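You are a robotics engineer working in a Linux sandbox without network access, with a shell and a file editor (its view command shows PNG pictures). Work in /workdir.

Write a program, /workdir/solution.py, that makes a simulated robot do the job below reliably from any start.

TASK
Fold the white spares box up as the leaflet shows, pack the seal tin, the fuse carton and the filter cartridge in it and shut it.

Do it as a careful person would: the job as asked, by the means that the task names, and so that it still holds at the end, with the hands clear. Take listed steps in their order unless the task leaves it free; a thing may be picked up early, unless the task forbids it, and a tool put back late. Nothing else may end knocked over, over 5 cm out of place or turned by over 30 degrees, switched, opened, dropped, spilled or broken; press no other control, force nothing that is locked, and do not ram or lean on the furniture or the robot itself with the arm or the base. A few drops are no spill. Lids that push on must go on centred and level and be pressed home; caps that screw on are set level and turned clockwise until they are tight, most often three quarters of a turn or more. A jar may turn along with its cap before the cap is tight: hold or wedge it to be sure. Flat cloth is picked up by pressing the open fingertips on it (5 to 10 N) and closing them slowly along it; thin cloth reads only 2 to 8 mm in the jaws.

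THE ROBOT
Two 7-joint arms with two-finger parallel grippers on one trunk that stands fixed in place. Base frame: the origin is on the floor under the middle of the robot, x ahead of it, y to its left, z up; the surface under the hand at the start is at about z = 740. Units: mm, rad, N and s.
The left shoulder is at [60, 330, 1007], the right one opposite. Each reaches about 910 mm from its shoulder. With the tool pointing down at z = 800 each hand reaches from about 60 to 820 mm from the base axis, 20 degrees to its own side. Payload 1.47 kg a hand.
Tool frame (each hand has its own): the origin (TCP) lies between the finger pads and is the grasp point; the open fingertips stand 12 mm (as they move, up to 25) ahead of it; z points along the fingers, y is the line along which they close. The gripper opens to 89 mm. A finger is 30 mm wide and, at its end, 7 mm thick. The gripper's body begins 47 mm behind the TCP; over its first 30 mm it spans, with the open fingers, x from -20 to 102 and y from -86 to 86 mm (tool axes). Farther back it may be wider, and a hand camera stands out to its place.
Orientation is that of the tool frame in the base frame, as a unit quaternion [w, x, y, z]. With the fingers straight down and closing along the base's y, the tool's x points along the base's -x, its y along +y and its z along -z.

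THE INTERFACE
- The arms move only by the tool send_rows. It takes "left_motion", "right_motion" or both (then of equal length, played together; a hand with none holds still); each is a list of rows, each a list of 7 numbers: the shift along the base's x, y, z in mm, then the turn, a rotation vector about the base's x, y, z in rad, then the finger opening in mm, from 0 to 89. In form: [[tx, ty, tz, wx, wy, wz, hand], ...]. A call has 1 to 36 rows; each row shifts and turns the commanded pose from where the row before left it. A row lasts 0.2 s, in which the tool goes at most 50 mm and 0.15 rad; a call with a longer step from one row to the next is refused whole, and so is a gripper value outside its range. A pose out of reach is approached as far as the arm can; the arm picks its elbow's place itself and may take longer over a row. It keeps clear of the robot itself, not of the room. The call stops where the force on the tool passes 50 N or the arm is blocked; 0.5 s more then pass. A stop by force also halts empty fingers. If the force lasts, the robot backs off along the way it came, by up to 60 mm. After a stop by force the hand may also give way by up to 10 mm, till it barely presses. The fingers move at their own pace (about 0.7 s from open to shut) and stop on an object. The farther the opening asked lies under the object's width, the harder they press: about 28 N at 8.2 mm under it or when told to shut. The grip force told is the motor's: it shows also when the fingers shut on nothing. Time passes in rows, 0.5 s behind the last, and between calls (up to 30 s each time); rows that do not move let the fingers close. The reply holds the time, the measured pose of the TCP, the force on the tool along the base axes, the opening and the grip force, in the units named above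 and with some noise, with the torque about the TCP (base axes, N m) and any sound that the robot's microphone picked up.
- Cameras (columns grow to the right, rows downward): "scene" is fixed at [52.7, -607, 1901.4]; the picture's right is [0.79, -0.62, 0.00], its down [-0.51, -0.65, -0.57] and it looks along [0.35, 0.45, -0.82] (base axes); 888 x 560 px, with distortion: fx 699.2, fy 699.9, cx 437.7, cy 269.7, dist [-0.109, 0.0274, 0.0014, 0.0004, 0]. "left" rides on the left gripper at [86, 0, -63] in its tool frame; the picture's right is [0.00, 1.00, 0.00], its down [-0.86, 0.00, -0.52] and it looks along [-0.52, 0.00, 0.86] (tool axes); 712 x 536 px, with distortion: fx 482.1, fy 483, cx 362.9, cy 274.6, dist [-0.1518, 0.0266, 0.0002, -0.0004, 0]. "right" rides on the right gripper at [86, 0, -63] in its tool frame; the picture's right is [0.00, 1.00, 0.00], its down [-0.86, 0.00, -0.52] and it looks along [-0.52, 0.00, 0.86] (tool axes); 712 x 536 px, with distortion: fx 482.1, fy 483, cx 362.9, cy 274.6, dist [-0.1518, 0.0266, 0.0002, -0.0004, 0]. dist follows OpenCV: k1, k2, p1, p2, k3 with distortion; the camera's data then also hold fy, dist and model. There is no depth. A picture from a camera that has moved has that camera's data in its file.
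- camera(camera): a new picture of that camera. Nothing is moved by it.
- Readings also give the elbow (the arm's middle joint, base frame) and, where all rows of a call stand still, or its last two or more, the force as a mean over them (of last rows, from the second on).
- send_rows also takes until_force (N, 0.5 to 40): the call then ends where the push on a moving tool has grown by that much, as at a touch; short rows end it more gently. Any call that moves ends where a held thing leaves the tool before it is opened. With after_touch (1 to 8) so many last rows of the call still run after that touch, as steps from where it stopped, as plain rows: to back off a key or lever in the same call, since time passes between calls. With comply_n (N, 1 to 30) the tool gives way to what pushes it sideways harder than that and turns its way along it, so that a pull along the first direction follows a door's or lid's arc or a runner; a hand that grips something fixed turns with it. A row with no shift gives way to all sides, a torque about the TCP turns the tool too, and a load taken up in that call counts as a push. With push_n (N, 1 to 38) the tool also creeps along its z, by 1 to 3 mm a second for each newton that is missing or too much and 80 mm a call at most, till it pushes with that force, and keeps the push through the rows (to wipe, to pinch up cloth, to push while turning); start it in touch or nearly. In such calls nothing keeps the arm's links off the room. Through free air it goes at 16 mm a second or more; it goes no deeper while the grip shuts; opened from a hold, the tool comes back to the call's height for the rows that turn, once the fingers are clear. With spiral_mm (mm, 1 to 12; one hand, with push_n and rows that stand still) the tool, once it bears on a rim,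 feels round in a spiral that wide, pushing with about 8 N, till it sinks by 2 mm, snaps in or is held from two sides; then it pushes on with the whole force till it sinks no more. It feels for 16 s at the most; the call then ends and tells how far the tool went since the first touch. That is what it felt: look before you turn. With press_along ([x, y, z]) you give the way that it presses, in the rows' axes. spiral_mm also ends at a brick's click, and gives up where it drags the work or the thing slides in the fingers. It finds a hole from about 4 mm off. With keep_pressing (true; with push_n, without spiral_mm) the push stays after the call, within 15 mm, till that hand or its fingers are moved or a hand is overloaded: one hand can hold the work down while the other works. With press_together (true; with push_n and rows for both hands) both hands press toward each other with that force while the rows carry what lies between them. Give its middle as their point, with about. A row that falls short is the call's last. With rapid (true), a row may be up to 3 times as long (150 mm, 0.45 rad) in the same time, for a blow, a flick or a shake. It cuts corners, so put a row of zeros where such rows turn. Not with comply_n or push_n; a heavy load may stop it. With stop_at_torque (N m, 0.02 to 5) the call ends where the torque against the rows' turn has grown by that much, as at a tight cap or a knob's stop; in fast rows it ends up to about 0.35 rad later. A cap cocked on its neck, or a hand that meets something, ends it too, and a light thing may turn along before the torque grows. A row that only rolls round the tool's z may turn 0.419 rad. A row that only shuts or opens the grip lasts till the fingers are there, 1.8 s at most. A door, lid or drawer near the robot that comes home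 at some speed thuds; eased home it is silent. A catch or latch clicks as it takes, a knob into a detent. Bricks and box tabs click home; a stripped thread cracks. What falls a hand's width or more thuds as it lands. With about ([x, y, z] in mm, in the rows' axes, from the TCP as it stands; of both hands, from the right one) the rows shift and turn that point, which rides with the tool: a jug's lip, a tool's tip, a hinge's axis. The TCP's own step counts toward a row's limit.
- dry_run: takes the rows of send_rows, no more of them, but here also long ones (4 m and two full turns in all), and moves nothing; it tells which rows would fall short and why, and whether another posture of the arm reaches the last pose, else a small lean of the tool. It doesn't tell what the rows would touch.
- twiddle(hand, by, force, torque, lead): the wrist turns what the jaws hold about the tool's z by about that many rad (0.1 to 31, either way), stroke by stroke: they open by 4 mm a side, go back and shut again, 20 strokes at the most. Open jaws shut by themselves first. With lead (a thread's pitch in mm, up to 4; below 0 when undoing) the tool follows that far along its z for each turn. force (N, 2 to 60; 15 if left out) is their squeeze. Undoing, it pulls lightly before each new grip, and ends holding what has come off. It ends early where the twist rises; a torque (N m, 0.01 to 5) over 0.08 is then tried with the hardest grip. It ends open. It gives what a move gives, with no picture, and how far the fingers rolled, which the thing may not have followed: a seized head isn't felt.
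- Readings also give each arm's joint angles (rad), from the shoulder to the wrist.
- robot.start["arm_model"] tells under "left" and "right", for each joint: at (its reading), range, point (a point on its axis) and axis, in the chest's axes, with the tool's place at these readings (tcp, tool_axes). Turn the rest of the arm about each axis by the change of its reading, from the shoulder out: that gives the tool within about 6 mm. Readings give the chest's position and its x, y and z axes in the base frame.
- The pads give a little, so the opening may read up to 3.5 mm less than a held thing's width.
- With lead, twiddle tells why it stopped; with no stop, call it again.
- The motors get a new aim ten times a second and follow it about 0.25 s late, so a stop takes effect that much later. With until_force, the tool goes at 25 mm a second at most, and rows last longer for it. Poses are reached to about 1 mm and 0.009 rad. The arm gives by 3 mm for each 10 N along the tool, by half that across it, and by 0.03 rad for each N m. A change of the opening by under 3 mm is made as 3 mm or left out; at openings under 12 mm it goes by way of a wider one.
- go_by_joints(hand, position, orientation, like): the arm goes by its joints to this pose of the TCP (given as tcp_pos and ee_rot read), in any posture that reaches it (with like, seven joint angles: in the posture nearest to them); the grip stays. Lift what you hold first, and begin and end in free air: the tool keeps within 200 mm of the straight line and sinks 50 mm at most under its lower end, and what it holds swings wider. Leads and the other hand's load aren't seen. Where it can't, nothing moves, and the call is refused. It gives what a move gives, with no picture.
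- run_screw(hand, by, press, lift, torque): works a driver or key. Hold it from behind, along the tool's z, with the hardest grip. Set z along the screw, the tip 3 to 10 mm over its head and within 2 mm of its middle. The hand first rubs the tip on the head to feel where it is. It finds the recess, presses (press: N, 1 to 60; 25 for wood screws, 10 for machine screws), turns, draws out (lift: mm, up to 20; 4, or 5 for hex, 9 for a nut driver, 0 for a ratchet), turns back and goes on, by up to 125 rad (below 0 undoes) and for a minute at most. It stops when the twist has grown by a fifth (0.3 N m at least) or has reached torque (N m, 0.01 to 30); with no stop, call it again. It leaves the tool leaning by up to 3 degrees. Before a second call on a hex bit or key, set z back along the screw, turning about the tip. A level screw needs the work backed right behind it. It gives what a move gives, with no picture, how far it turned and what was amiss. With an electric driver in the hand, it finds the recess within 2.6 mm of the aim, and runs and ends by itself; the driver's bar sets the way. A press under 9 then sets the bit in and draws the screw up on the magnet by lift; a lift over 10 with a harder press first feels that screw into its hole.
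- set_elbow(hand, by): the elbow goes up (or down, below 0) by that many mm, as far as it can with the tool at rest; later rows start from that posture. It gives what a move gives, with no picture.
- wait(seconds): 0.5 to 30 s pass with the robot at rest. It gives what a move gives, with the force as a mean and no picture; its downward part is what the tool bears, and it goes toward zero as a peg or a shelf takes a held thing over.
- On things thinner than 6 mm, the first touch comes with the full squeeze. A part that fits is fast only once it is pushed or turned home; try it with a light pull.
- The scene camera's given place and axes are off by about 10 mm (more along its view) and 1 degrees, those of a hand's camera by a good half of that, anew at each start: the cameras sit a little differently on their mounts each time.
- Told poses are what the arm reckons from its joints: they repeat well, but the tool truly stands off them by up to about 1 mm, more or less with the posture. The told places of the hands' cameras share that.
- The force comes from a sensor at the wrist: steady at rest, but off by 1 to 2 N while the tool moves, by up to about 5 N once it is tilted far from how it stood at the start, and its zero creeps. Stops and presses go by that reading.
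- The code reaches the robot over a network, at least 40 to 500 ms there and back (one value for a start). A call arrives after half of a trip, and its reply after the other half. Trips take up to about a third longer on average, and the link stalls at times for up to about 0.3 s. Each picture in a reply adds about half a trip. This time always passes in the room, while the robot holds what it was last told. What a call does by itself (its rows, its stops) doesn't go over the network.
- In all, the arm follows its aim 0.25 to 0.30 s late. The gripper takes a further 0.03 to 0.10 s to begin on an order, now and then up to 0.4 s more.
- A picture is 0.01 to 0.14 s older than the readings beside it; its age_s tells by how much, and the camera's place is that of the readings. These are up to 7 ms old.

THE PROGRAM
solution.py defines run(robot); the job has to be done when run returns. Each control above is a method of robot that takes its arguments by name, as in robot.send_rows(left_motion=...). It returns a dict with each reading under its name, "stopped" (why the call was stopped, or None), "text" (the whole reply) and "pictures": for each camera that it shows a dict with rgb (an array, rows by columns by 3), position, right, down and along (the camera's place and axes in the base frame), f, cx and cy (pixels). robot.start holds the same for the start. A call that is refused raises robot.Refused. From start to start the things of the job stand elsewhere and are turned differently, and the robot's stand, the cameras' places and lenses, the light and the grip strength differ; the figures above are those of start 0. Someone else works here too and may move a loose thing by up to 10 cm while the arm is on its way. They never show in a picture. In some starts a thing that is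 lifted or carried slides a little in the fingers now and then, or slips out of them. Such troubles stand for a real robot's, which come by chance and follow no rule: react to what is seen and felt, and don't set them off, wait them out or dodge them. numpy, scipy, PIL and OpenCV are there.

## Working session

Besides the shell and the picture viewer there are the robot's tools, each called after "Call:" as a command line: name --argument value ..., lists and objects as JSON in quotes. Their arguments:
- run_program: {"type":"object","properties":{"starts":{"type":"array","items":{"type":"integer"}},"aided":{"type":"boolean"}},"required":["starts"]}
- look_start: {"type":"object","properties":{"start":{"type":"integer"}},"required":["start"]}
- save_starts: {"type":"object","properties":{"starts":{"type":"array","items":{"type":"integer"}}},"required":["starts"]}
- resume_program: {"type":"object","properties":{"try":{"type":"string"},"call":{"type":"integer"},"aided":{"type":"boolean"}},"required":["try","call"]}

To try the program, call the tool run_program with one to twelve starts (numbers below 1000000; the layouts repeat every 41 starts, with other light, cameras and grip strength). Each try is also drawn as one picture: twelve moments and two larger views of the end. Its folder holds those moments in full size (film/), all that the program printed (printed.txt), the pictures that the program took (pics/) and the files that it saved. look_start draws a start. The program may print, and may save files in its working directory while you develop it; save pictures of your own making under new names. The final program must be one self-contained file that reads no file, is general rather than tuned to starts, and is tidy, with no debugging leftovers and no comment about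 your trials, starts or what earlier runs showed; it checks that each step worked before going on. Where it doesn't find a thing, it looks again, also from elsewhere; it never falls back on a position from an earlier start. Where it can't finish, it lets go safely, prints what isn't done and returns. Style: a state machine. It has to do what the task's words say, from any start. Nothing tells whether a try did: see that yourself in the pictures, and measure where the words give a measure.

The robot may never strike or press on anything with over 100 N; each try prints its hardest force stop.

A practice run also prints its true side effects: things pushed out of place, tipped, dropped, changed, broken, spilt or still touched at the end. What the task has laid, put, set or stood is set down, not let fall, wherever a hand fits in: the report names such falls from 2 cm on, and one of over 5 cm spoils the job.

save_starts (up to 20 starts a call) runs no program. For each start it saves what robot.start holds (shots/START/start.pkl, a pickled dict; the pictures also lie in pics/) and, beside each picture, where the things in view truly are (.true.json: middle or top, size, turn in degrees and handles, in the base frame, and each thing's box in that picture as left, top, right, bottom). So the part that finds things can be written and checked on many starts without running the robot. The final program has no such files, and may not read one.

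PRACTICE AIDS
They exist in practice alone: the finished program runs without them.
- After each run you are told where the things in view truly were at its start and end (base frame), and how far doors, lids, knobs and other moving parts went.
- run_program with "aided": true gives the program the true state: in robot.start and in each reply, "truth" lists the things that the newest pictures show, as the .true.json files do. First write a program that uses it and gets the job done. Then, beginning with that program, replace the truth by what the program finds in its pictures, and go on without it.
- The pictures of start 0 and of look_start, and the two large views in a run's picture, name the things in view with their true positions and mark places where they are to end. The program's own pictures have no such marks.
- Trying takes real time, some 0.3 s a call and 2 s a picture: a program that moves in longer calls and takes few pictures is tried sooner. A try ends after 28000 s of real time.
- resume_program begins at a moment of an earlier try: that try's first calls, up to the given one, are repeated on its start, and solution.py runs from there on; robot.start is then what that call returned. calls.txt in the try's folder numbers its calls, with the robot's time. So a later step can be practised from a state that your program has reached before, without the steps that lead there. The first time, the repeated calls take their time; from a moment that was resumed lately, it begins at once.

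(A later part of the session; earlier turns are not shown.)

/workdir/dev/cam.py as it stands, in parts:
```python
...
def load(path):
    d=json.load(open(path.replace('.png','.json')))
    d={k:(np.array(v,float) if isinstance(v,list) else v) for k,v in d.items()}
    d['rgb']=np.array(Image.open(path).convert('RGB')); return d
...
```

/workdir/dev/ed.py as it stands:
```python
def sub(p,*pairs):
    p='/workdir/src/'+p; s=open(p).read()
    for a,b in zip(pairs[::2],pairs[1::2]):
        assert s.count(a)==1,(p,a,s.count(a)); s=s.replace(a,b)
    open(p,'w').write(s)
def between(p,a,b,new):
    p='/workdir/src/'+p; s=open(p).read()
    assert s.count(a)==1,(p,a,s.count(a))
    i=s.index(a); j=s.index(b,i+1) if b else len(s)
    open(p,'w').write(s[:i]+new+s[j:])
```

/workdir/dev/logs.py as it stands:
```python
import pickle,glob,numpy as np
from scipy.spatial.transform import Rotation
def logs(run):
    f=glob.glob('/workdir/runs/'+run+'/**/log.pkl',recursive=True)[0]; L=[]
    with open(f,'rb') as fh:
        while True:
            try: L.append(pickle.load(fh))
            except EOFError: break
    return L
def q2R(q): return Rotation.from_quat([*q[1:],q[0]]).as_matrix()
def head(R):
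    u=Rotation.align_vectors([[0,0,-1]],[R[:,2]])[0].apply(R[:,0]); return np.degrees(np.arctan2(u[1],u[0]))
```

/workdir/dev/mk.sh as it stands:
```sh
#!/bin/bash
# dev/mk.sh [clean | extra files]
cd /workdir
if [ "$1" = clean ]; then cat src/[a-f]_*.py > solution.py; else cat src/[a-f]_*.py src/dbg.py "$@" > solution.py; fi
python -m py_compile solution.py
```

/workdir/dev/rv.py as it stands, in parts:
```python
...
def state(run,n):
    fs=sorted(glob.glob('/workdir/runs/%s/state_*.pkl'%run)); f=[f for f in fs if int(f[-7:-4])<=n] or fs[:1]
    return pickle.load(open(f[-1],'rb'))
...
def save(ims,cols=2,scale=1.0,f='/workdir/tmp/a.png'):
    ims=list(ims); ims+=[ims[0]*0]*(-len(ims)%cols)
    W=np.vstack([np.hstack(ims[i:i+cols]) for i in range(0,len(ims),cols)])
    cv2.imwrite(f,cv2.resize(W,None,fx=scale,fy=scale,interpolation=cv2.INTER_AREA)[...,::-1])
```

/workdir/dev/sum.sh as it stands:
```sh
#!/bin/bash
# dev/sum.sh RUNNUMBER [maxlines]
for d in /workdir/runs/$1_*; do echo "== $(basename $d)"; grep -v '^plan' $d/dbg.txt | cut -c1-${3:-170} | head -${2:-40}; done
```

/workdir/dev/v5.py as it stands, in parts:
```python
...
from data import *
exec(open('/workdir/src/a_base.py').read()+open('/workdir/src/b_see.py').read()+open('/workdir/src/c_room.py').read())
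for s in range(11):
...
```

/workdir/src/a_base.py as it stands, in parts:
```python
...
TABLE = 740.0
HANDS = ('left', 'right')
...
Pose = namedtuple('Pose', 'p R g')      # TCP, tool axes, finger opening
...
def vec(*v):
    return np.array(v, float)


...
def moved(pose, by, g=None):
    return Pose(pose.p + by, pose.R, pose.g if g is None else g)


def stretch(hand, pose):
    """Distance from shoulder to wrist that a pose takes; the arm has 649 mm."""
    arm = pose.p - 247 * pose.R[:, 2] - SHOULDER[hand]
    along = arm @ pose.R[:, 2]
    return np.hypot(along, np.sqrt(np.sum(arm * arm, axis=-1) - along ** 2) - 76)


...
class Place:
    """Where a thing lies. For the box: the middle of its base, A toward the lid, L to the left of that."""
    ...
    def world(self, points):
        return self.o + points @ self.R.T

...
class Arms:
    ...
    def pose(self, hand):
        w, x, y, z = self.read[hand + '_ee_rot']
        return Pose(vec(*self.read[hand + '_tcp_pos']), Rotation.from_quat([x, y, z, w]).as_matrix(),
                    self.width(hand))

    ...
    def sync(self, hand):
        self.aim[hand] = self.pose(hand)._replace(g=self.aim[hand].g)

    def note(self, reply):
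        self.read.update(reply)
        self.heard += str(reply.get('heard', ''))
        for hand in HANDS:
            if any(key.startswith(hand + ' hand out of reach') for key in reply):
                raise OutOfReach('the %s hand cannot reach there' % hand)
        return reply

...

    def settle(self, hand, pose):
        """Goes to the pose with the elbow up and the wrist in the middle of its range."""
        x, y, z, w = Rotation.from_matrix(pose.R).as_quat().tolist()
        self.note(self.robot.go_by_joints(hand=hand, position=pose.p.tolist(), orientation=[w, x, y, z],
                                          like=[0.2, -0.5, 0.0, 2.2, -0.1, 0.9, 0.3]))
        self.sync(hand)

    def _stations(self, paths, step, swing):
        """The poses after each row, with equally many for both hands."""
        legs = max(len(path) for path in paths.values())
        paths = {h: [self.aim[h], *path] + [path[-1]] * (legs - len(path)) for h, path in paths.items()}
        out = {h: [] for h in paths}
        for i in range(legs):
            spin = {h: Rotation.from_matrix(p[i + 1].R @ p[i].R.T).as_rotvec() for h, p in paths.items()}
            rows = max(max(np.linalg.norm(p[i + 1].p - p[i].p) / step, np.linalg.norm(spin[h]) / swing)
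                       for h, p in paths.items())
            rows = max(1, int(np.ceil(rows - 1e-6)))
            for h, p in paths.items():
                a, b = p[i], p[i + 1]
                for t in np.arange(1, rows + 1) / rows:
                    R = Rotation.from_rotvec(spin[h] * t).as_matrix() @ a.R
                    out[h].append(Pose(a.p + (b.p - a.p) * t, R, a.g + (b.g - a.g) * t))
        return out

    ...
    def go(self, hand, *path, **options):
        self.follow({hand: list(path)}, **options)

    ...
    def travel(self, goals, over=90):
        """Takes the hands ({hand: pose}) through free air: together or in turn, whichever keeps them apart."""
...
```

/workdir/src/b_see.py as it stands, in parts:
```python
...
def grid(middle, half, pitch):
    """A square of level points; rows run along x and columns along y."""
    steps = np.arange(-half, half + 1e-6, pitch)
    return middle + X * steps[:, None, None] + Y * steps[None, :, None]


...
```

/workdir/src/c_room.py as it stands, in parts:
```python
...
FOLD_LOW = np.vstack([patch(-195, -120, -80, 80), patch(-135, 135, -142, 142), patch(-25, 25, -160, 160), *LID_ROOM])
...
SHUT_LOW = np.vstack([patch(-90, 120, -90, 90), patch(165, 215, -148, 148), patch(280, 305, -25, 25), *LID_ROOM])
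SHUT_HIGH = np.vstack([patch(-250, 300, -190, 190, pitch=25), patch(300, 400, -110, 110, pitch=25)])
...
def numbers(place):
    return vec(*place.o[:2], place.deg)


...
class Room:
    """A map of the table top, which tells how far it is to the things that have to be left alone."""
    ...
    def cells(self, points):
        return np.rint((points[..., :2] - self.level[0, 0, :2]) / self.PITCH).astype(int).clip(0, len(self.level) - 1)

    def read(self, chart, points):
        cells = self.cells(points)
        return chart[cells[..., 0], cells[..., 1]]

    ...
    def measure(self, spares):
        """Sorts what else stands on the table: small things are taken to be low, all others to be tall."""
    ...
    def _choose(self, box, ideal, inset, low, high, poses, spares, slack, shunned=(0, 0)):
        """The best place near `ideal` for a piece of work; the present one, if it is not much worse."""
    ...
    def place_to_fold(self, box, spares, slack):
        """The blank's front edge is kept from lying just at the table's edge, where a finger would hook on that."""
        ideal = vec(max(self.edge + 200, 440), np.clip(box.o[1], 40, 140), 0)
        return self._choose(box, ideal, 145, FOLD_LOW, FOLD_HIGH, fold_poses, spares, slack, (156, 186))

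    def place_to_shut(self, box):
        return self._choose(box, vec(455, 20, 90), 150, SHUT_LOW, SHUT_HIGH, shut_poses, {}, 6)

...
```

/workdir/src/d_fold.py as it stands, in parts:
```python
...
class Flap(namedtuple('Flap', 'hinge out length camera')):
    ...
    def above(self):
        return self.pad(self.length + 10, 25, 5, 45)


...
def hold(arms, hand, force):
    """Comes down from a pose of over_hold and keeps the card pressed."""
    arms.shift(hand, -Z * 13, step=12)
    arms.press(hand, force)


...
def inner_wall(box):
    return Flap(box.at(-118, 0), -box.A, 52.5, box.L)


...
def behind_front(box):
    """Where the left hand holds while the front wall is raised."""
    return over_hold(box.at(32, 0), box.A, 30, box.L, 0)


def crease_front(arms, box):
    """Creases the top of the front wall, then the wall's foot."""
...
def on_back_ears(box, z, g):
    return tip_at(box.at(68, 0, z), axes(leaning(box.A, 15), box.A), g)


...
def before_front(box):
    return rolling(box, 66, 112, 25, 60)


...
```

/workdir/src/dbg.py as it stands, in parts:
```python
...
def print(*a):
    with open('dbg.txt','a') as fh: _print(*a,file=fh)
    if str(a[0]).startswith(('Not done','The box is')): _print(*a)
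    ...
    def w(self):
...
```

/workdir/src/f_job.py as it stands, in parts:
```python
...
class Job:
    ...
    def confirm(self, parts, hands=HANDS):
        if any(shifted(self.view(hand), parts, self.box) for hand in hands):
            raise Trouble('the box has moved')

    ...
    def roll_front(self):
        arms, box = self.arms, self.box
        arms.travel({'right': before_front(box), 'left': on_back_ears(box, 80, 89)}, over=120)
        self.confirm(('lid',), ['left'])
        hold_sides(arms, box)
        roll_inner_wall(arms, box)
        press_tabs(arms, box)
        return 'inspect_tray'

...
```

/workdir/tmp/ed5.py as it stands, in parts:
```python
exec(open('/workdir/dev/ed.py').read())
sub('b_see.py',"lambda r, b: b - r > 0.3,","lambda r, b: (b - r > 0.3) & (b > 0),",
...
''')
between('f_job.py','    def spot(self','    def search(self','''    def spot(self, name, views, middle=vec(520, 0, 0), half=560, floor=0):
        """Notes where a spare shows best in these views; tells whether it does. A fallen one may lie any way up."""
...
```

```bash
cd /workdir; cat > tmp/q.py <<'EOF'
exec(open('/workdir/dev/rv.py').read())
import os
def room_of(run):
    R=pickle.load(open('/workdir/runs/%s/room.pkl'%run,'rb'))
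    r=Room.__new__(Room); r.level=grid(vec(560,0,TABLE),720,4); r.edge=R[1]
    r.open=np.unpackbits(R[0])[:361*361].reshape(361,361)>0
    sp={n:Place(*p) for n,p in R[2].items()}; r.measure(sp); return r,sp
if __name__=='__main__':
    ims=[]
    for run in ('073_start12','073_start1','073_start20'):
        r,sp=room_of(run); s=state(run,20); b=Place(*s['box'])
        f=r.place_to_fold(b,sp,12); g=r.place_to_shut(f); print(run,r.edge,numbers(b),numbers(f),numbers(g))
        im=np.dstack([r.open*120+(r.to_tall<0)*100,r.open*120,r.open*120+(r.to_any<0)*100]).astype(np.uint8)
        for P,c in((f.world(FOLD_LOW),(0,255,0)),(g.world(SHUT_HIGH),(255,255,0))):
            C=r.cells(P); im[C[:,0],C[:,1]]=c
        ims.append(im[::-1,::-1][60:300])
    save(ims,3,1.4)
EOF
python tmp/q.py; cp tmp/q.py dev/rooms.py
cat > dev/armgap.py <<'EOF'
# dev/armgap.py RUN... : least arm-arm distance and nearest reach by state
import sys; sys.path.insert(0,'/workdir/dev')
from logs import *
def seg(a,b): return np.linspace(a,b,25)
for pat in sys.argv[1:]:
  for d in sorted(glob.glob('/workdir/runs/%s*'%pat)):
    run=d.split('/')[-1]; best={}; near={}; last={}
    for n,name,kw,r in logs(run):
        last.update(r); r=last
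        if name=='camera' or 'left_elbow' not in r: continue
        P={}
        for h in('left','right'):
            z=q2R(r[h+'_ee_rot'])[:,2]; t=np.array(r[h+'_tcp_pos']); w=t-247*z
            P[h]=np.vstack([seg(r[h+'_elbow'],w),seg(w,t-150*z)])
            j=r[h+'_joint angles']
            if j[3]>near.get(h,(0,))[0]: near[h]=(j[3],n,r['stack'][0],np.round(r['box']) if r['box'] is not None else 0)
        g=np.linalg.norm(P['left'][:,None]-P['right'],axis=-1).min(); st=r['stack'][0]
        if g<best.get(st,(1e9,))[0]: best[st]=(g,n,r['box'],r['left_elbow'])
    print(run,' '.join('%s:%.0f#%d@%.0f,%.0f(el %.0f)'%(st,g,n,*b[:2],e[1]) for st,(g,n,b,e) in best.items() if g<150),'|',' '.join('%s j4=%.2f#%d %s %s'%(h[0],*v) for h,v in near.items()))
EOF
python dev/armgap.py 063 070 073
```

```text
073_start12 204.0 [482.64680733  99.71640665 -17.45271191] [394. 100.   0.] [414. -10.  90.]
073_start1 308.0 [456.86693019 158.72961459 -14.1340549 ] [498. 140.   0.] [458.  20.  90.]
073_start20 304.0 [578.27772953 123.03967299 155.74438079] [504. 130.   0.] [454.  20.  90.]
063_start0 raise_front:143#114@450,152(el 281) roll_front:135#129@449,153(el 278) | l j4=3.02#62 fold_ears [450. 152.   6.] r j4=2.57#72 fold_ears [450. 152.   6.]
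063_start1 raise_front:129#192@482,142(el 297) back_off:132#193@482,142(el 296) | l j4=2.84#135 inspect_tray [479. 143.  -2.] r j4=2.56#94 fold_ears [478. 144.  -2.]
063_start2 inspect_tray:140#149@444,160(el 283) raise_front:128#147@444,160(el 283) roll_front:123#162@444,160(el 277) | l j4=3.01#308 inspect_shut [460.  21.  90.] r j4=2.59#104 fold_ears [444. 159.  -2.]
063_start3  | l j4=2.41#10 survey 0 r j4=2.41#57 back_off [ 633.  233. -157.]
063_start5 inspect_tray:110#151@471,103(el 217) raise_front:101#149@471,103(el 216) roll_front:139#164@472,104(el 301) | l j4=3.00#345 inspect_shut [454.  -8.  90.] r j4=2.71#105 fold_ears [470. 103.  -3.]
063_start9 inspect_tray:131#159@518,75(el 214) raise_front:110#157@518,75(el 213) roll_front:95#201@478,-77(el 156) | l j4=2.79#360 crease [483. -47.  91.] r j4=2.73#188 inspect_tray [479. -76. -23.]
070_start12  | l j4=2.82#143 inspect_tray [417. 101.  -7.] r j4=2.78#23 make_room [483. 100. -18.]
070_start13  | l j4=2.99#192 fold_ears [439.  28.   3.] r j4=2.81#213 fold_ears [439.  28.   3.]
070_start16 inspect_tray:132#194@459,99(el 219) raise_front:118#192@459,99(el 219) roll_front:121#207@460,99(el 221) | l j4=2.98#290 crease [455.  23.  90.] r j4=2.68#240 pack [461.  97.   2.]
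070_start20 back_off:116#331@486,60(el 226) raise_front:132#329@486,60(el 226) roll_front:133#377@487,61(el 237) | l j4=2.98#461 crease [455.  22.  90.] r j4=2.63#258 fold_ears [487.  61.   2.]
070_start22 inspect_tray:136#205@480,191(el 307) raise_front:124#203@480,191(el 308) roll_front:123#218@480,191(el 305) | l j4=2.99#412 inspect_shut [458.  22.  89.] r j4=2.56#407 inspect_shut [457.  22.  89.]
070_start3  | l j4=2.75#207 inspect_tray [525. 128.  -1.] r j4=2.42#21 make_room [ 634.  233. -157.]
073_start0 raise_front:143#112@449,151(el 281) roll_front:131#127@449,151(el 260) | l j4=3.02#61 fold_ears [449. 152.   6.] r j4=2.57#77 fold_ears [449. 152.   6.]
073_start1 back_off:76#169@497,143(el 187) raise_front:76#168@497,143(el 187) | l j4=2.87#32 inspect_tray [457. 159. -14.] r j4=2.51#133 fold_ears [496. 143.  -1.]
073_start12 inspect_tray:147#149@415,100(el 250) raise_front:132#147@415,100(el 250) roll_front:126#162@416,101(el 247) | l j4=3.02#241 crease [416.  -7.  90.] r j4=2.80#183 pack [416. 100.  -7.]
073_start20 raise_front:134#248@504,118(el 290) roll_front:136#263@505,118(el 303) | l j4=2.97#342 crease [455.  23.  89.] r j4=2.58#419 inspect_shut [461. -15.  89.]
073_start3 inspect_tray:108#278@504,145(el 280) raise_front:99#276@504,145(el 281) roll_front:81#291@506,147(el 200) | l j4=2.83#373 crease [506.  23.  90.] r j4=2.48#238 fold_ears [505. 148.  -6.]
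073_start9 inspect_tray:147#152@510,67(el 225) raise_front:124#150@510,67(el 225) roll_front:129#165@511,67(el 237) | l j4=2.77#89 fold_ears [510.  66.   3.] r j4=2.55#113 fold_ears [510.  66.   3.]
```

View /workdir/tmp/a.png

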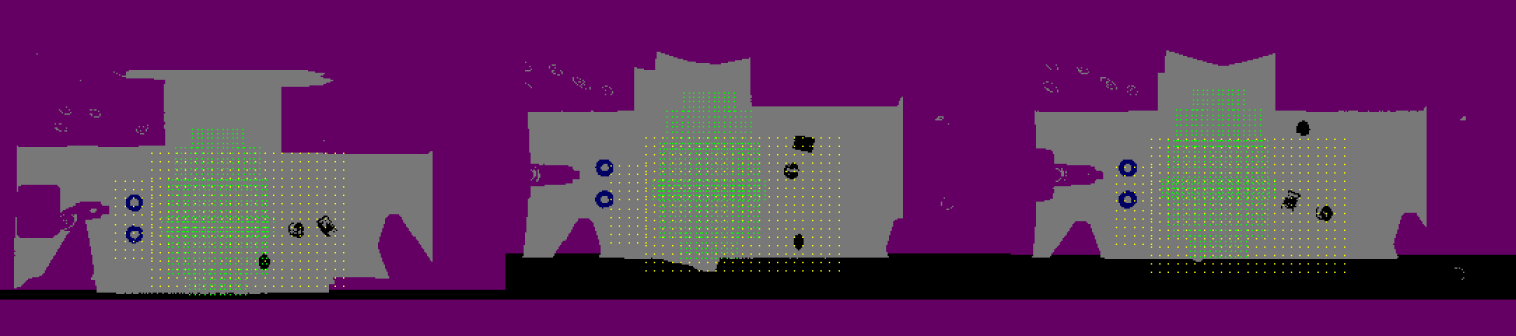

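```bash
cd /workdir; cat > tmp/e.py <<'EOF'
@only
def e(self,arms,box):
    def show(tag):
        r=arms.read; print(tag,r['time_s'],r['left_elbow'],r['left_joint angles'],r['left_tcp_pos'],'|',r['right_elbow'],r['right_joint angles'])
    show('start')
    self.arms.travel({'right': inner_wall(self.box).above(), 'left': behind_front(self.box)}); show('hover')
    arms.note(self.robot.set_elbow(hand='left',by=150)); show('up'); print(arms.read['text'][:600])
    arms.note(self.robot.set_elbow(hand='left',by=-30)); show('down')
    arms.note(self.robot.set_elbow(hand='left',by=150)); show('up')
    hold(arms,'left',28); show('hold')
    crease_front(arms,box); show('creased')
EOF
X="tmp/x.py tmp/e.py" python dev/res.py 073_start1 148 raise_front
cat > tmp/q2.py <<'EOF'
exec(open('/workdir/dev/rv.py').read())
for run,h,ns in (('073_start12','left',(243,244)),('073_start0','left',(59,60,61,62,63)),('073_start20','left',(342,343,344))):
    for n,name,kw,r in logs(run):
        if n in ns:
            p=Pose(np.array(r[h+'_tcp_pos']),q2R(r[h+'_ee_rot']),0); print(run,n,r['stack'][-1],np.round(p.p-247*p.R[:,2]),round(stretch(h,p)),r[h+'_joint angles'],r[h+'_elbow'])
import pickle
print(pickle.load(open(glob.glob('/workdir/shots/*/start.pkl')[0],'rb'))['arm_model']['left'])
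EOF
python tmp/q2.py
```

```text
Traceback (most recent call last):
  File "/workdir/tmp/q2.py", line 5, in <module>
    p=Pose(np.array(r[h+'_tcp_pos']),q2R(r[h+'_ee_rot']),0); print(run,n,r['stack'][-1],np.round(p.p-247*p.R[:,2]),round(stretch(h,p)),r[h+'_joint angles'],r[h+'_elbow'])
                                     ^^^
NameError: name 'q2R' is not defined
```

```bash
cd /workdir; sed -i '1a from logs import *' tmp/q2.py; python tmp/q2.py
```

```text
073_start12 243 fold_over [ 254.  185. 1014.] 172 [-0.745, -0.342, 1.15, 2.962, -0.873, -0.164, 2.908] [35.0, 242.0, 1290.0]
073_start12 244 fold_over [ 253.  186. 1013.] 171 [-0.747, -0.346, 1.152, 2.965, -0.869, -0.166, 2.906] [35.0, 241.0, 1290.0]
073_start0 59 press [ 304.  387. 1058.] 182 [0.482, -0.635, -0.742, 2.995, -0.045, 0.66, -0.005] [-50.1, 428.3, 1265.9]
073_start0 60 travel [ 302.  386. 1059.] 181 [0.473, -0.644, -0.733, 2.998, -0.045, 0.667, -0.003] [-52.9, 427.0, 1265.1]
073_start0 61 fold_ear [308. 364. 999.] 174 [0.918, -0.37, -1.026, 3.018, 0.223, 0.318, -0.182] [47.0, 420.9, 1289.9]
073_start0 62 fold_ear [ 408.  324. 1002.] 272 [1.97, -0.265, -1.866, 2.679, 0.387, 0.332, -0.171] [142.2, 395.2, 1286.0]
073_start0 63 fold_ear [ 445.  346. 1052.] 312 [1.829, -0.08, -1.777, 2.525, 0.543, 0.609, -0.295] [117.8, 350.1, 1297.9]
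073_start20 342 stand_up [ 290.  217. 1052.] 186 [0.133, -0.309, 0.225, 2.974, -0.34, 0.148, 2.241] [19.1, 323.9, 1301.9]
073_start20 343 travel [ 588.  214. 1035.] 466 [0.243, 0.468, -0.028, 1.944, 0.045, 0.813, 1.745] [233.9, 287.9, 1244.9]
073_start20 344 lift_flap [ 587.  210. 1016.] 465 [0.251, 0.508, -0.03, 1.946, 0.04, 0.775, 1.754] [242.9, 284.9, 1238.0]
{'at': [0.60807, -0.50091, -0.28484, 2.20854, -0.13823, 1.41721, -2.76303], 'range': [[-3.05433, 3.05433], [-2.02458, 2.05949], [-3.05433, 3.05433], [-0.05236, 3.15905], [-3.05433, 3.05433], [-1.65806, 3.10669], [-3.05433, 3.05433]], 'point': [[60.0, 330.0, 0.0], [60.0, 330.0, 0.0], [-55.5, 410.4, 257.0], [-10.8, 397.3, 281.2], [318.6, 278.0, 305.0], [318.6, 278.0, 305.0], [389.4, 250.0, 208.1]], 'axis': [[0.0, 0.0, -1.0], [0.5713, 0.8207, 0.0], [0.3942, -0.2744, -0.8771], [0.3459, 0.9285, -0.135], [-0.9188, 0.3644, 0.1519], [0.3689, 0.9295, 0.0013], [-0.0016, -0.0008, 1.0]], 'slides': [False, False, False, False, False, False, False], 'tcp': [389.7, 250.1, 58.3], 'tool_axes': [[-1.0, -0.0008, -0.0016], [-0.0008, 1.0, 0.0008], [0.0016, 0.0008, -1.0]]}
```

Call:
resume_program --try "073_start1" --call 148 --aided true

```text
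start 1: the program ran to its end; ended at 276 s after 2 calls; force stops 1, the hardest at 50 N; side effects: none; picture: runs/074_start1/film.png
truly, at the start (base frame, mm): white spares box middle [456.0, 159.0, 741.0], turned -104.0 degrees; seal tin middle [355.0, -111.0, 750.0], turned -165.0 degrees; white spares box inside top [457.0, 158.0, 743.0], turned -104.0 degrees; fuse carton middle [629.0, -131.0, 750.0], turned 78.0 degrees; filter cartridge middle [553.0, -98.0, 750.0], turned -35.0 degrees; white spares box front wall middle [366.0, 181.0, 741.0], turned to -0.0 degrees (shut 90.0, open 0.0); white spares box wall top middle [338.0, 188.0, 741.0], turned to -0.0 degrees (shut 90.0, open 0.0); white spares box left front ear middle [392.0, 285.0, 741.0], turned to -0.0 degrees (shut 90.0, open 0.0); white spares box left side middle [482.0, 262.0, 741.0], turned to -0.0 degrees (shut 90.0, open 0.0); white spares box inner wall middle [310.0, 195.0, 741.0], turned to -0.0 degrees (shut 90.0, open 0.0); white spares box right front ear middle [340.0, 77.0, 741.0], turned to -0.0 degrees (shut 90.0, open 0.0); white spares box back wall middle [545.0, 136.0, 741.0], turned to -0.0 degrees (shut 90.0, open 0.0); white spares box right side middle [429.0, 55.0, 741.0], turned to -0.0 degrees (shut 90.0, open 0.0); white spares box left back ear middle [571.0, 240.0, 741.0], turned to 0.0 degrees (shut 90.0, open 0.0); white spares box right back ear middle [518.0, 32.0, 741.0], turned to 0.0 degrees (shut 90.0, open 0.0); white spares box right lid wing middle [609.0, 21.0, 741.0], turned to 0.0 degrees (shut 90.0, open 0.0)
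truly, at the end (base frame, mm): white spares box middle [496.0, 142.0, 742.0], turned -91.0 degrees; seal tin middle [355.0, -111.0, 750.0], turned -165.0 degrees; white spares box inside top [498.0, 142.0, 743.0], turned -91.0 degrees; fuse carton middle [629.0, -131.0, 750.0], turned 78.0 degrees; filter cartridge middle [553.0, -98.0, 750.0], turned -35.0 degrees; white spares box inner wall middle [346.0, 144.0, 742.0], turned to -0.0 degrees (shut 90.0, open 0.0); white spares box left back ear middle [565.0, 200.0, 772.0], turned to 81.3 degrees (shut 90.0, open 0.0); white spares box wall top middle [375.0, 144.0, 742.0], turned to -0.0 degrees (shut 90.0, open 0.0); white spares box back wall middle [588.0, 141.0, 742.0], turned to 0.0 degrees (shut 90.0, open 0.0); white spares box right back ear middle [562.0, 81.0, 773.0], turned to 83.5 degrees (shut 90.0, open 0.0); white spares box front wall middle [404.0, 143.0, 742.0], turned to 0.0 degrees (shut 90.0, open 0.0); white spares box left side middle [497.0, 229.0, 767.0], turned to 78.1 degrees (shut 90.0, open 0.0); white spares box right side middle [495.0, 55.0, 767.0], turned to 77.2 degrees (shut 90.0, open 0.0); white spares box left front ear middle [429.0, 202.0, 772.0], turned to 81.2 degrees (shut 90.0, open 0.0); white spares box right front ear middle [427.0, 84.0, 773.0], turned to 80.8 degrees (shut 90.0, open 0.0); white spares box lid middle [675.0, 139.0, 742.0], turned to -0.0 degrees (shut 90.0, open 0.0)
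truly, parts that move: white spares box front wall turns from 90 (shut) to 0 (open) degrees: -0 at the start, -0 to -0 on the way, 0 at the end; white spares box wall top turns from 90 (shut) to 0 (open) degrees: -0 at the start, -0 to -0 on the way, -0 at the end; white spares box left front ear turns from 90 (shut) to 0 (open) degrees: -0 at the start, -25.5 to 155.6 on the way, 81.2 at the end; white spares box left side turns from 90 (shut) to 0 (open) degrees: -0 at the start, -0 to 146.4 on the way, 78.1 at the end; white spares box inner wall turns from 90 (shut) to 0 (open) degrees: -0 at the start, -0 to -0 on the way, -0 at the end; white spares box right front ear turns from 90 (shut) to 0 (open) degrees: -0 at the start, -22.3 to 154.5 on the way, 80.8 at the end; white spares box back wall turns from 90 (shut) to 0 (open) degrees: -0 at the start, -0 to 0.1 on the way, 0 at the end; white spares box right side turns from 90 (shut) to 0 (open) degrees: -0 at the start, -0.1 to 145.2 on the way, 77.2 at the end
TROUBLE the left hand cannot reach there
```

```bash
cd /workdir; cat runs/074_start1/dbg.txt | cut -c1-250; python - <<'EOF'
import sys; sys.path.insert(0,'/workdir/dev')
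from logs import *
for n,name,kw,r in logs('074_start1'): print(n,name,{k:v for k,v in r.items() if k not in('truth','chest axes','chest position')})
EOF
```

```text
start 269.3 [-113.0, 491.0, 1188.0] [0.67, -1.084, -0.368, 2.777, -0.634, 0.665, 0.817] [407.5, 240.5, 1089.1] | [-42.2, -292.1, 1284.1] [0.007, -0.473, 0.84, 2.307, -0.201, 0.501, 1.164]
hover 274.8 [274.0, 189.0, 1158.9] [0.693, 0.881, -0.564, 1.386, 0.511, 1.543, 1.583] [541.9, 142.6, 785.4] | [195.0, -197.1, 1236.0] [0.66, 0.527, 0.436, 1.936, -0.436, 0.723, -0.187]
1 send_rows {'stopped': None, 'time_s': 274.8, 'left_tcp_pos': [541.9, 142.6, 785.4], 'left_ee_rot': [-0.184, 0.688, 0.678, -0.182], 'left_wrist_force': [1.0, 0.1, 1.2], 'left_moment': [-0.02, 0.04, 0.01], 'left_width': 0.0, 'left_gripper_force': 17.4, 'left_joint angles': [0.693, 0.881, -0.564, 1.386, 0.511, 1.543, 1.583], 'left_elbow': [274.0, 189.0, 1158.9], 'right_tcp_pos': [336.1, 146.0, 790.5], 'right_ee_rot': [0.027, 0.712, 0.701, 0.031], 'right_wrist_force': [0.0, 0.9, -0.1], 'right_moment': [-0.13, -0.01, -0.04], 'right_width': 45.4, 'right_gripper_force': 0.0, 'right_joint angles': [0.66, 0.527, 0.436, 1.936, -0.436, 0.723, -0.187], 'right_elbow': [195.0, -197.1, 1236.0], "left joints allow a turn about the tool's z of": [5.411, -1.571], "right joints allow a turn about the tool's z of": [4.189, -3.142], 'stops so far': '1, the hardest at 50 N', 'stack': ['e', 'travel'], 'box': array([497.09436874, 143.03717209,  -0.90561962])}
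2 set_elbow {'stopped': None, 'time_s': 276.1, 'left_tcp_pos': [542.1, 142.5, 785.6], 'left_ee_rot': [-0.184, 0.688, 0.678, -0.182], 'left_wrist_force': [1.1, -0.1, 1.1], 'left_moment': [0.02, 0.04, -0.01], 'left_width': 0.0, 'left_gripper_force': 18.5, 'left_joint angles': [0.476, 0.81, -0.239, 1.4, 0.297, 1.475, 1.712], 'left_elbow': [285.9, 228.0, 1172.2], 'left hand out of reach, approached as far as the arm can': 'row 1', 'right_tcp_pos': [336.0, 145.7, 790.7], 'right_ee_rot': [0.027, 0.712, 0.701, 0.031], 'right_wrist_force': [-0.2, 0.6, -0.3], 'right_moment': [-0.1, -0.02, -0.03], 'right_width': 45.4, 'right_gripper_force': 0.1, 'right_joint angles': [0.66, 0.525, 0.436, 1.937, -0.436, 0.723, -0.187], 'right_elbow': [194.9, -196.9, 1237.1], 'stops so far': '1, the hardest at 50 N', 'stack': ['e'], 'box': array([497.09436874, 143.03717209,  -0.90561962])}
```

```bash
cd /workdir; cat > dev/swivel.py <<'EOF'
# dev/swivel.py RUN... : elbow offset (outward +) by step
import sys; sys.path.insert(0,'/workdir/dev')
from logs import *
from collections import defaultdict
D=defaultdict(list)
for pat in sys.argv[1:]:
  for d in sorted(glob.glob('/workdir/runs/%s*'%pat)):
    run=d.split('/')[-1]; seen=defaultdict(list)
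    for n,name,kw,r in logs(run):
        for h,s in(('left',1),('right',-1)):
            if h+'_motion' in kw:
                z=q2R(r[h+'_ee_rot'])[:,2]; w=np.array(r[h+'_tcp_pos'])-247*z-(60,330*s,1007); e=np.array(r[h+'_elbow'])-(60,330*s,1007)
                nn=np.array([-w[1],w[0],0])*s/np.hypot(*w[:2])
                seen[(r['stack'][0],'travel' if r['stack'][-1]=='travel' else 'work',h[0])].append(e@nn)
    for k,v in seen.items(): D[k].append(min(v))
for k,v in D.items():
    if min(v)<-45: print(k,' '.join('%.0f'%x for x in sorted(v)))
EOF
python dev/swivel.py 063 070 073
```

```text
('survey', 'work', 'l') -173 6 16 45 45 46 46 46 46 47 47 49 49 81 81 123 124 125
('survey', 'work', 'r') -184 18 92 92 93 147 148 148 148 148 150 150 154 155 169 171 178 178
('survey', 'travel', 'r') -65 -63 -36 -35 -2 -2 -2 -2 -2 -2 -2 -2 -2 -2 -2 -1 -1 -1
('raise_sides', 'travel', 'l') -110 -44 -43 -39 -39 -17 -13 -13 -10 -3 -2 7 7 12 13 13 18
('raise_sides', 'work', 'l') -118 -48 -45 -44 -41 -17 -16 -16 -12 -11 -11 -5 -3 7 10 14 16
('inspect_tray', 'travel', 'l') -275 -255 -243 -207 -195 -191 -179 -177 -171 -138 -130 -123 -120 -83 -37 -30 -21 -19
('inspect_tray', 'travel', 'r') -206 -205 -196 -193 -181 -176 -156 -156 -154 -145 -140 -139 -137 -135 -134 -96 -85 -2
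('fold_ears', 'travel', 'l') -145 -114 -98 -73 -72 -68 -44 -37 -37 -32 76 83 84 94 107
('fold_ears', 'travel', 'r') -92 -54 -25 -22 -10 1 73 84 102 102 102 104 111 113 125
('fold_ears', 'work', 'l') -150 -119 -110 -88 -88 -86 -48 -44 -39 -39 53 68 71 96 109
('inspect_tray', 'work', 'l') -146 -115 -73 -72 -70 -55 -28 -27 -26 -25 -25 -24 -18 31 106
('raise_front', 'travel', 'l') -71 -26 -26 -18 -6 -1 12 13 14 17 20 27 32 41 45
('raise_front', 'work', 'l') -72 -26 -26 -19 -7 -2 11 12 15 17 20 27 32 42 44
('roll_front', 'travel', 'l') -59 -28 -20 -13 -1 2 5 5 5 17 20 52 53
('roll_front', 'travel', 'r') -80 -41 1 14 25 53 61 66 69 73 122 123 131
('roll_front', 'work', 'l') -60 -31 -21 -15 -11 -11 -10 -6 -6 -3 -1 -1 -0
('roll_front', 'work', 'r') -78 -13 32 40 57 75 83 84 90 92 128 130 135
('back_off', 'travel', 'l') -97 -52 -34 11 39 46 49 49 57 77 77 84 87 106 109 111 113 119
('back_off', 'work', 'r') -139 -100 -97 -69 -44 -22 -19 -17 -6 -5 -1 7 43 138
('drag', 'travel', 'l') -100 -77 -59 -27 -25 -24 -23 -4 1 17 18 19 19 23 41
('drag', 'work', 'l') -104 -86 -64 -31 -30 -27 -26 -5 -1 0 0 19 23 26 29
('back_off', 'work', 'l') -126 -94 -88 -70 -67 -47 -22 -21 -14 -4 0 41 176 196
('inspect_lid', 'travel', 'l') -130 -97 -48 -45 -43 -41 -38 -36 -32 -2 1 2
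('inspect_lid', 'travel', 'r') -126 -125 -117 -115 -111 -102 -100 -100 -67 -60 -37 -27
('crease', 'travel', 'l') -63 -61 -58 -58 -57 -56 -53 -52 -22 -8 -4 13
('crease', 'work', 'l') -99 -97 -94 -93 -92 -90 -90 -86 -85 -85 -75 -73
('close_lid', 'travel', 'l') -82 -73 -69 -67 -63 -57 -57 -56 -47 -24
('close_lid', 'work', 'l') -86 -86 -76 -74 -74 -68 -67 -66 -63 -49
('tuck_lid', 'work', 'l') -81 -68 -64 -60 -43 -43 -41 -41 -40 -37
('inspect_shut', 'travel', 'l') -80 -76 -68 -55 -53 -52 -50 -50 -2 2
('make_room', 'travel', 'r') -83 -77 -20 -18 -1 9 12 34 39
('make_room', 'work', 'r') -121 -119 -27 -25 -8 -2 3 8 12
```

```bash
cd /workdir; cat > tmp/ed1.py <<'EOF'
exec(open('/workdir/dev/ed.py').read())
between('a_base.py','    def settle(','    def _stations(','''    def settle(self, hand, pose, like=(0.2, -0.5, 0.0, 2.2, -0.1, 0.9, 0.3)):
        """Goes to the pose in a posture like that: as a rule, with the elbow up and the wrist in the middle of its range."""
        x, y, z, w = Rotation.from_matrix(pose.R).as_quat().tolist()
        self.note(self.robot.go_by_joints(hand=hand, position=pose.p.tolist(), orientation=[w, x, y, z], like=list(like)))
        self.sync(hand)

''')
s=open('/workdir/src/a_base.py').read()
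open('/workdir/src/a_base.py','w').write(s+'''
    def reach_round(self, goals):
        """Travels with the left elbow swung outward, so that the right wrist finds room beside that forearm."""
        high = moved(goals['left'], Z * 100)
        self.travel({**goals, 'left': high}, over=120)
        self.settle('left', high, (0.0, 0.6, 0.35, 1.7, -0.15, 1.2, self.read['left_joint angles'][6]))
        self.go('left', goals['left'], step=25)
''')
sub('f_job.py',"""        self.arms.travel({'right': inner_wall(self.box).above(), 'left': behind_front(self.box)})
        self.confirm(('front', 'lid'))""","""        self.arms.reach_round({'right': inner_wall(self.box).above(), 'left': behind_front(self.box)})
        self.confirm(('lid',))""",
"arms.travel({'right': before_front(box), 'left': on_back_ears(box, 80, 89)}, over=120)","arms.reach_round({'right': before_front(box), 'left': on_back_ears(box, 80, 89)})")
sub('c_room.py',"np.clip(box.o[1], 40, 140)","np.clip(box.o[1], 40, 120)",
"        return self._choose(box, vec(455, 20, 90), 150, SHUT_LOW, SHUT_HIGH, shut_poses, {}, 6)",
"""        \"\"\"Nearer than 450 mm, the left arm would have to fold up too far.\"\"\"
        return self._choose(box, vec(465, 20, 90), max(150, 450 - self.edge), SHUT_LOW, SHUT_HIGH, shut_poses, {}, 6)""")
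EOF
python tmp/ed1.py; cat > tmp/q.py <<'EOF'
__name__='x'
exec(open('/workdir/dev/rooms.py').read())
for run in sorted(glob.glob('/workdir/runs/07[03]_*'))+sorted(glob.glob('/workdir/runs/063_*')):
    run=run.split('/')[-1]
    try: r,sp=room_of(run)
    except Exception as e: continue
    s=state(run,20); b=Place(*s['box'])
    f=r.place_to_fold(b,sp,12); g=r.place_to_shut(f); print(run,r.edge,numbers(b).round(),numbers(f).round(),numbers(g))
EOF
python tmp/q.py; python dev/res.py 073_start1 179 raise_front
```

```text
070_start12 208.0 [483. 100. -18.] [398. 100.   0.] [448. -10.  90.]
070_start13 256.0 [386. -72.  29.] [446.  40.   0.] [466. -60.  90.]
070_start16 256.0 [522.  92.   5.] [446. 100.   0.] [466.  20.  90.]
070_start20 304.0 [578. 123. 156.] [504. 130.   0.] [464.  20.  90.]
070_start22 304.0 [521. 233.  14.] [454. 200.   0.] [464.  20.  90.]
070_start3 356.0 [ 634.  233. -157.] [506. 120.   0.] [506.  20.  90.]
073_start0 256.0 [449. 150.   6.] [449. 150.   6.] [466.  20.  90.]
073_start1 308.0 [457. 159. -14.] [498. 120.   0.] [468.  20.  90.]
073_start12 204.0 [483. 100. -17.] [394. 100.   0.] [444. -10.  90.]
073_start20 304.0 [578. 123. 156.] [504. 130.   0.] [464.  20.  90.]
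073_start3 356.0 [ 633.  233. -157.] [506. 120.   0.] [506.  20.  90.]
073_start9 356.0 [576. -40.  46.] [506.  70.   0.] [506. -60.  90.]
063_start0 256.0 [449. 150.   6.] [449. 150.   6.] [466.  20.  90.]
063_start1 308.0 [457. 159. -14.] [498. 120.   0.] [468.  20.  90.]
063_start2 256.0 [549. 146.  -9.] [446. 160.   0.] [466.  20.  90.]
063_start3 356.0 [ 633.  233. -157.] [506. 120.   0.] [506.  20.  90.]
063_start5 304.0 [455.  99.  -8.] [494. 100.   0.] [464. -10.  90.]
063_start9 352.0 [577. -39.  46.] [502.  60.   0.] [502. -60.  90.]
```

```bash
cd /workdir; cat > tmp/q2.py <<'EOF'
exec(open('/workdir/dev/rv.py').read())
from logs import *
for d in sorted(glob.glob('/workdir/runs/07[03]_*'))+sorted(glob.glob('/workdir/runs/063_*')):
    run=d.split('/')[-1]; best={}
    for n,name,kw,r in logs(run):
        for h in HANDS:
            if h+'_motion' in kw and r['stack'][0] in('raise_sides','fold_ears','raise_front','roll_front','crease','raise_lid','close_lid','tuck_lid','pack'):
                p=Pose(np.array(r[h+'_tcp_pos']),q2R(r[h+'_ee_rot']),0); s=stretch(h,p)
                if s<best.get(h,(999,))[0]: best[h]=(s,n,r['stack'][0],r['stack'][-1],np.round(r['box']),np.round(p.p-247*p.R[:,2]),r[h+'_joint angles'][3])
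    print(run,' | '.join('%.0f #%d %s.%s %s w%s j4=%.2f'%v for v in best.values()))
EOF
python tmp/q2.py
```

```text
070_start12 306 #127 raise_sides.lower [417. 101.  -7.] w[ 431.  241. 1012.] j4=2.57 | 350 #62 raise_sides.stand_up [417. 100.  -7.] w[ 394.  -72. 1059.] j4=2.40
070_start13 181 #196 fold_ears.travel [439.  28.   3.] w[ 304.  269. 1058.] j4=2.99 | 221 #213 fold_ears.travel [439.  28.   3.] w[ 334. -228. 1059.] j4=2.81
070_start16 183 #290 crease.stand_up [455.  23.  90.] w[ 285.  213. 1052.] j4=2.98 | 265 #153 fold_ears.travel [460.  98.   2.] w[ 349. -155. 1058.] j4=2.63
070_start20 184 #461 crease.stand_up [455.  22.  90.] w[ 287.  213. 1053.] j4=2.98 | 272 #265 fold_ears.travel [487.  61.   2.] w[ 375. -192. 1059.] j4=2.63
070_start22 184 #365 crease.stand_up [456.  22.  90.] w[ 288.  215. 1052.] j4=2.98 | 340 #165 fold_ears.travel [480. 190.   4.] w[ 377.  -66. 1058.] j4=2.38
070_start3 393 #218 raise_sides.press [524. 128.  -1.] w[523. 254. 993.] j4=2.21 | 482 #247 raise_sides.lower [524. 129.  -1.] w[ 520.  -14. 1012.] j4=1.85
073_start0 174 #61 fold_ears.fold_ear [449. 152.   6.] w[308. 364. 999.] j4=3.02 | 297 #77 fold_ears.travel [449. 152.   6.] w[ 357. -110. 1058.] j4=2.57
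073_start1 246 #117 fold_ears.fold_ear [496. 143.  -1.] w[ 380.  369. 1000.] j4=2.75 | 313 #133 fold_ears.travel [496. 143.  -1.] w[ 373. -106. 1058.] j4=2.51
073_start12 171 #241 crease.roll_up [416.  -7.  90.] w[ 257.  185. 1035.] j4=3.02 | 214 #106 fold_ears.travel [415. 100.  -7.] w[ 265. -133. 1057.] j4=2.78
073_start20 186 #342 crease.stand_up [455.  23.  89.] w[ 290.  217. 1052.] j4=2.97 | 311 #212 fold_ears.travel [504. 118.   1.] w[ 390. -134. 1058.] j4=2.55
073_start3 230 #373 crease.stand_up [506.  23.  90.] w[ 338.  213. 1053.] j4=2.83 | 314 #238 fold_ears.travel [505. 148.  -6.] w[ 359.  -87. 1058.] j4=2.48
073_start9 247 #89 fold_ears.travel [510.  66.   3.] w[ 378.  308. 1058.] j4=2.77 | 297 #113 fold_ears.travel [510.  66.   3.] w[ 402. -189. 1058.] j4=2.55
063_start0 174 #62 fold_ears.fold_ear [450. 152.   6.] w[ 308.  363. 1000.] j4=3.02 | 299 #78 fold_ears.travel [450. 152.   6.] w[ 358. -108. 1058.] j4=2.57
063_start1 235 #77 fold_ears.fold_ear [478. 144.  -2.] w[ 367.  374. 1000.] j4=2.77 | 298 #94 fold_ears.travel [478. 144.  -2.] w[ 350. -100. 1059.] j4=2.56
063_start2 184 #243 crease.stand_up [457.  23.  90.] w[ 287.  213. 1053.] j4=2.98 | 283 #104 fold_ears.travel [444. 159.  -2.] w[ 317.  -87. 1058.] j4=2.59
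063_start3 
063_start5 194 #243 crease.stand_up [453.  -7.  91.] w[ 281.  183. 1053.] j4=2.94 | 266 #105 fold_ears.travel [470. 103.  -3.] w[ 340. -141. 1057.] j4=2.71
063_start9 241 #360 crease.stand_up [483. -47.  91.] w[ 310.  142. 1053.] j4=2.79 | 278 #209 roll_front.shift [478. -77. -23.] w[ 370. -169. 1002.] j4=2.53
```

Call:
resume_program --try "073_start1" --call 179 --aided true

```text
start 1: the program ran to its end; ended at 822 s after 270 calls; force stops 1, the hardest at 50 N; side effects: none; picture: runs/075_start1/film.png
truly, at the start (base frame, mm): white spares box middle [456.0, 159.0, 741.0], turned -104.0 degrees; seal tin middle [355.0, -111.0, 750.0], turned -165.0 degrees; white spares box inside top [457.0, 158.0, 743.0], turned -104.0 degrees; fuse carton middle [629.0, -131.0, 750.0], turned 78.0 degrees; filter cartridge middle [553.0, -98.0, 750.0], turned -35.0 degrees; white spares box front wall middle [366.0, 181.0, 741.0], turned to -0.0 degrees (shut 90.0, open 0.0); white spares box wall top middle [338.0, 188.0, 741.0], turned to -0.0 degrees (shut 90.0, open 0.0); white spares box left front ear middle [392.0, 285.0, 741.0], turned to -0.0 degrees (shut 90.0, open 0.0); white spares box left side middle [482.0, 262.0, 741.0], turned to -0.0 degrees (shut 90.0, open 0.0); white spares box inner wall middle [310.0, 195.0, 741.0], turned to -0.0 degrees (shut 90.0, open 0.0); white spares box right front ear middle [340.0, 77.0, 741.0], turned to -0.0 degrees (shut 90.0, open 0.0); white spares box back wall middle [545.0, 136.0, 741.0], turned to -0.0 degrees (shut 90.0, open 0.0); white spares box right side middle [429.0, 55.0, 741.0], turned to -0.0 degrees (shut 90.0, open 0.0); white spares box left back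 ear middle [571.0, 240.0, 741.0], turned to 0.0 degrees (shut 90.0, open 0.0); white spares box right back ear middle [518.0, 32.0, 741.0], turned to 0.0 degrees (shut 90.0, open 0.0); white spares box right lid wing middle [609.0, 21.0, 741.0], turned to 0.0 degrees (shut 90.0, open 0.0)
truly, at the end (base frame, mm): white spares box middle [474.0, 19.0, 741.0], turned 0.0 degrees; knurled piston nut middle [542.0, 563.0, 872.0], turned -90.0 degrees; follower plate middle [542.0, 563.0, 858.0], turned 90.0 degrees; new seal middle [542.0, 563.0, 847.0], turned 90.0 degrees; guide ring middle [542.0, 563.0, 834.0], turned 90.0 degrees; grease tub middle [282.0, -470.0, 764.0], turned -90.0 degrees; new seal middle [542.0, 563.0, 820.0], turned 90.0 degrees; worn seal middle [472.0, 438.0, 745.0], turned 90.0 degrees; care caddy middle [462.0, -595.0, 750.0], turned -90.0 degrees; oil bottle middle [282.0, -618.0, 785.0], turned -90.0 degrees; worn seal middle [562.0, 438.0, 745.0], turned 90.0 degrees
truly, parts that move: white spares box front wall turns from 90 (shut) to 0 (open) degrees: -0 at the start, -0.1 to 90.5 on the way, 89.5 at the end; white spares box wall top turns from 90 (shut) to 0 (open) degrees: -0 at the start, -0 to 84.7 on the way, 81 at the end; white spares box left front ear turns from 90 (shut) to 0 (open) degrees: -0 at the start, -0 to 90.8 on the way, 89.6 at the end; white spares box left side turns from 90 (shut) to 0 (open) degrees: -0 at the start, -0 to 92 on the way, 89.2 at the end; white spares box inner wall turns from 90 (shut) to 0 (open) degrees: -0 at the start, -0 to 110.1 on the way, 98.5 at the end; white spares box right front ear turns from 90 (shut) to 0 (open) degrees: -0 at the start, -0 to 91.1 on the way, 89.6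 at the end; white spares box back wall turns from 90 (shut) to 0 (open) degrees: -0 at the start, -0.5 to 90.5 on the way, 87.5 at the end; white spares box right side turns from 90 (shut) to 0 (open) degrees: -0 at the start, -0 to 92 on the way, 89.2 at the end
The box is folded, packed and shut.
```

```bash
cd /workdir; dev/sum.sh 075 70 150 | grep -v "^inspect_tray.* err -\?[0-2],-\?[0-2],"; python dev/armgap.py 075; python dev/log.py 075_start1 1 26 | cut -c1-170
```

```text
== 075_start1
raise_front #17 t354  FW=2 IW=12 LBE=81 LFE=81 LS=78 RBE=83 RFE=80 RS=77 WT=33 @515,140,0
Trouble in raise_front: the finger found no edge to bear on
raise_front #68 t446  FW=41 IW=11 LS=76 RFE=81 RS=75 WT=29 @516,140,0
   heard #93 click, click ['press_tabs', 'shift']
roll_front #95 t499  FW=90 IW=94 LFE=90 LS=89 RBE=84 RFE=90 RS=89 WT=85
inspect_tray #100 t508 err 2,3,-0.8 
pack #105 t518  
Trouble in pack: the seal tin is not between the fingers
inspect_tray #115 t532 err 1,3,-0.8 
pack #128 t554  
pack #142 t576  
pack #154 t597  
pack #154 t597  
turn_tray #161 t614  IW=96 RBE=83 WT=83 @471,20,90
inspect_lid #166 t619 err 0,2,-0.1 
crease #200 t694  LLW=90 LF=50 RLW=90 @473,22,90
inspect_lid #207 t703 err 0,3,-0.2 @473,21,90
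raise_lid #217 t726  BW=20 IW=99 RBE=84 WT=80 @473,24,90
   STOP #223 stopped in row 7 (right hand): the force on the tool passed its limit at 50 N (the reading ['close_lid', 'bring_lid_over']
close_lid #223 t738  @474,20,90
Trouble in close_lid: the arm was stopped stopped in row 7 (right hand): the force on the tool passed its limit at 50 N (the readings are from after t
inspect_shut #234 t753 err 1,1,-0.4 LBE=82 RBE=83 @474,19,90
close_lid #244 t781  BW=90 IW=98 LBE=90 lid=56 RBE=90 WT=81 @475,20,90
tuck_lid #258 t805  BW=88 LLW=89 lid=92 LF=87 RLW=89 @474,19,90
inspect_shut #265 t814 err 1,0,-0.3 
The box is folded, packed and shut.
075_start1 raise_front:96#67@516,142(el 261) back_off:100#19@517,142(el 261) inspect_tray:109#69@516,142(el 262) roll_front:109#84@515,142(el 261) | l j4=2.94#264 inspect_shut [475.  19.  90.] r j4=2.62#104 pack [516. 144.  -1.]
1 t333 reach_round.travel |l 32,-0,125 f=1,-0,1 w0.0 |r -159,-0,27 f=-0,0,0 w44.6   | FW=10 IW=10 LBE=81 LFE=81 LS=78 RBE=83 RFE=80 RS=77 WT=29 @515,141,0 tin@355,-111,10
2 t334 reach_round.settle |l 32,-0,124 f=1,-0,0 w0.0   | FW=11
3 t336 raise_front.reach_round |l 31,-0,26 f=1,-0,1 w0.0   | FW=12 @514,141,0
6 t337 hold.shift |l 32,-0,12 f=1,-0,1 w0.0   | 
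7 t339 hold.press |l 32,-1,3 f=-10,5,28 w0.0   | WT=28 @515,141,0
8 t340 hold.press |l 32,-1,3 f=3,-2,23 w0.0   | 
9 t341 hold.press |l 32,-1,3 f=-2,1,28 w0.0   | 
10 t343 crease_front.lift_flap |r -158,0,7 f=-0,1,2 w45.4   | IW=8 WT=22
11 t344 lift_flap.lower |r -158,-0,6 f=1,1,1 w45.4 STOP  | WT=18 @515,140,0
12 t347 lift_flap.lower |r -158,0,4 f=-1,0,2 w45.4 STOP  | IW=7 WT=9
13 t349 crease_front.lift_flap |r -144,-0,2 f=-2,1,2 w45.4   | FW=2 IW=8 WT=21
14 t351 bear_on.shift |r -142,0,2 f=-5,0,3 w46.1   | IW=9 WT=24
15 t352 bear_on.shift |r -137,-0,2 f=-3,1,3 w45.4   | FW=2 IW=11 WT=28
16 t353 bear_on.shift |r -134,0,2 f=-2,1,3 w45.4   | IW=12 WT=31
17 t354 bear_on.shift |r -131,0,2 f=-3,1,3 w45.7   | WT=33
18 t356 let_go.shift |r -129,-0,74 f=-1,1,-0 w44.6   | FW=14 WT=30
19 t357 let_go.release |l 32,0,12 f=1,0,1 w0.0   | FW=13 @514,141,0
20 t359 let_go.shift |l 32,-0,75 f=1,0,1 w0.0   | 
21 t364 back_off.travel |l -143,277,358 f=-0,0,0 w88.9 |r -137,-564,359 f=-0,1,1 w86.4   | 
22 t365 back_off.settle |l -142,277,359 f=-1,0,0 w88.9   | 
23 t366 back_off.settle |r -135,-563,358 f=-0,1,0 w86.4   | 
24 t370 look.travel |l -83,94,340 f=-1,0,-0 w88.9 |r -79,-94,339 f=1,1,1 w86.4   | 
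25 t371 look.settle |l -81,95,340 f=-1,0,-0 w88.9   | 
26 t372 look.settle |r -79,-94,339 f=1,1,2 w86.4   | 
```

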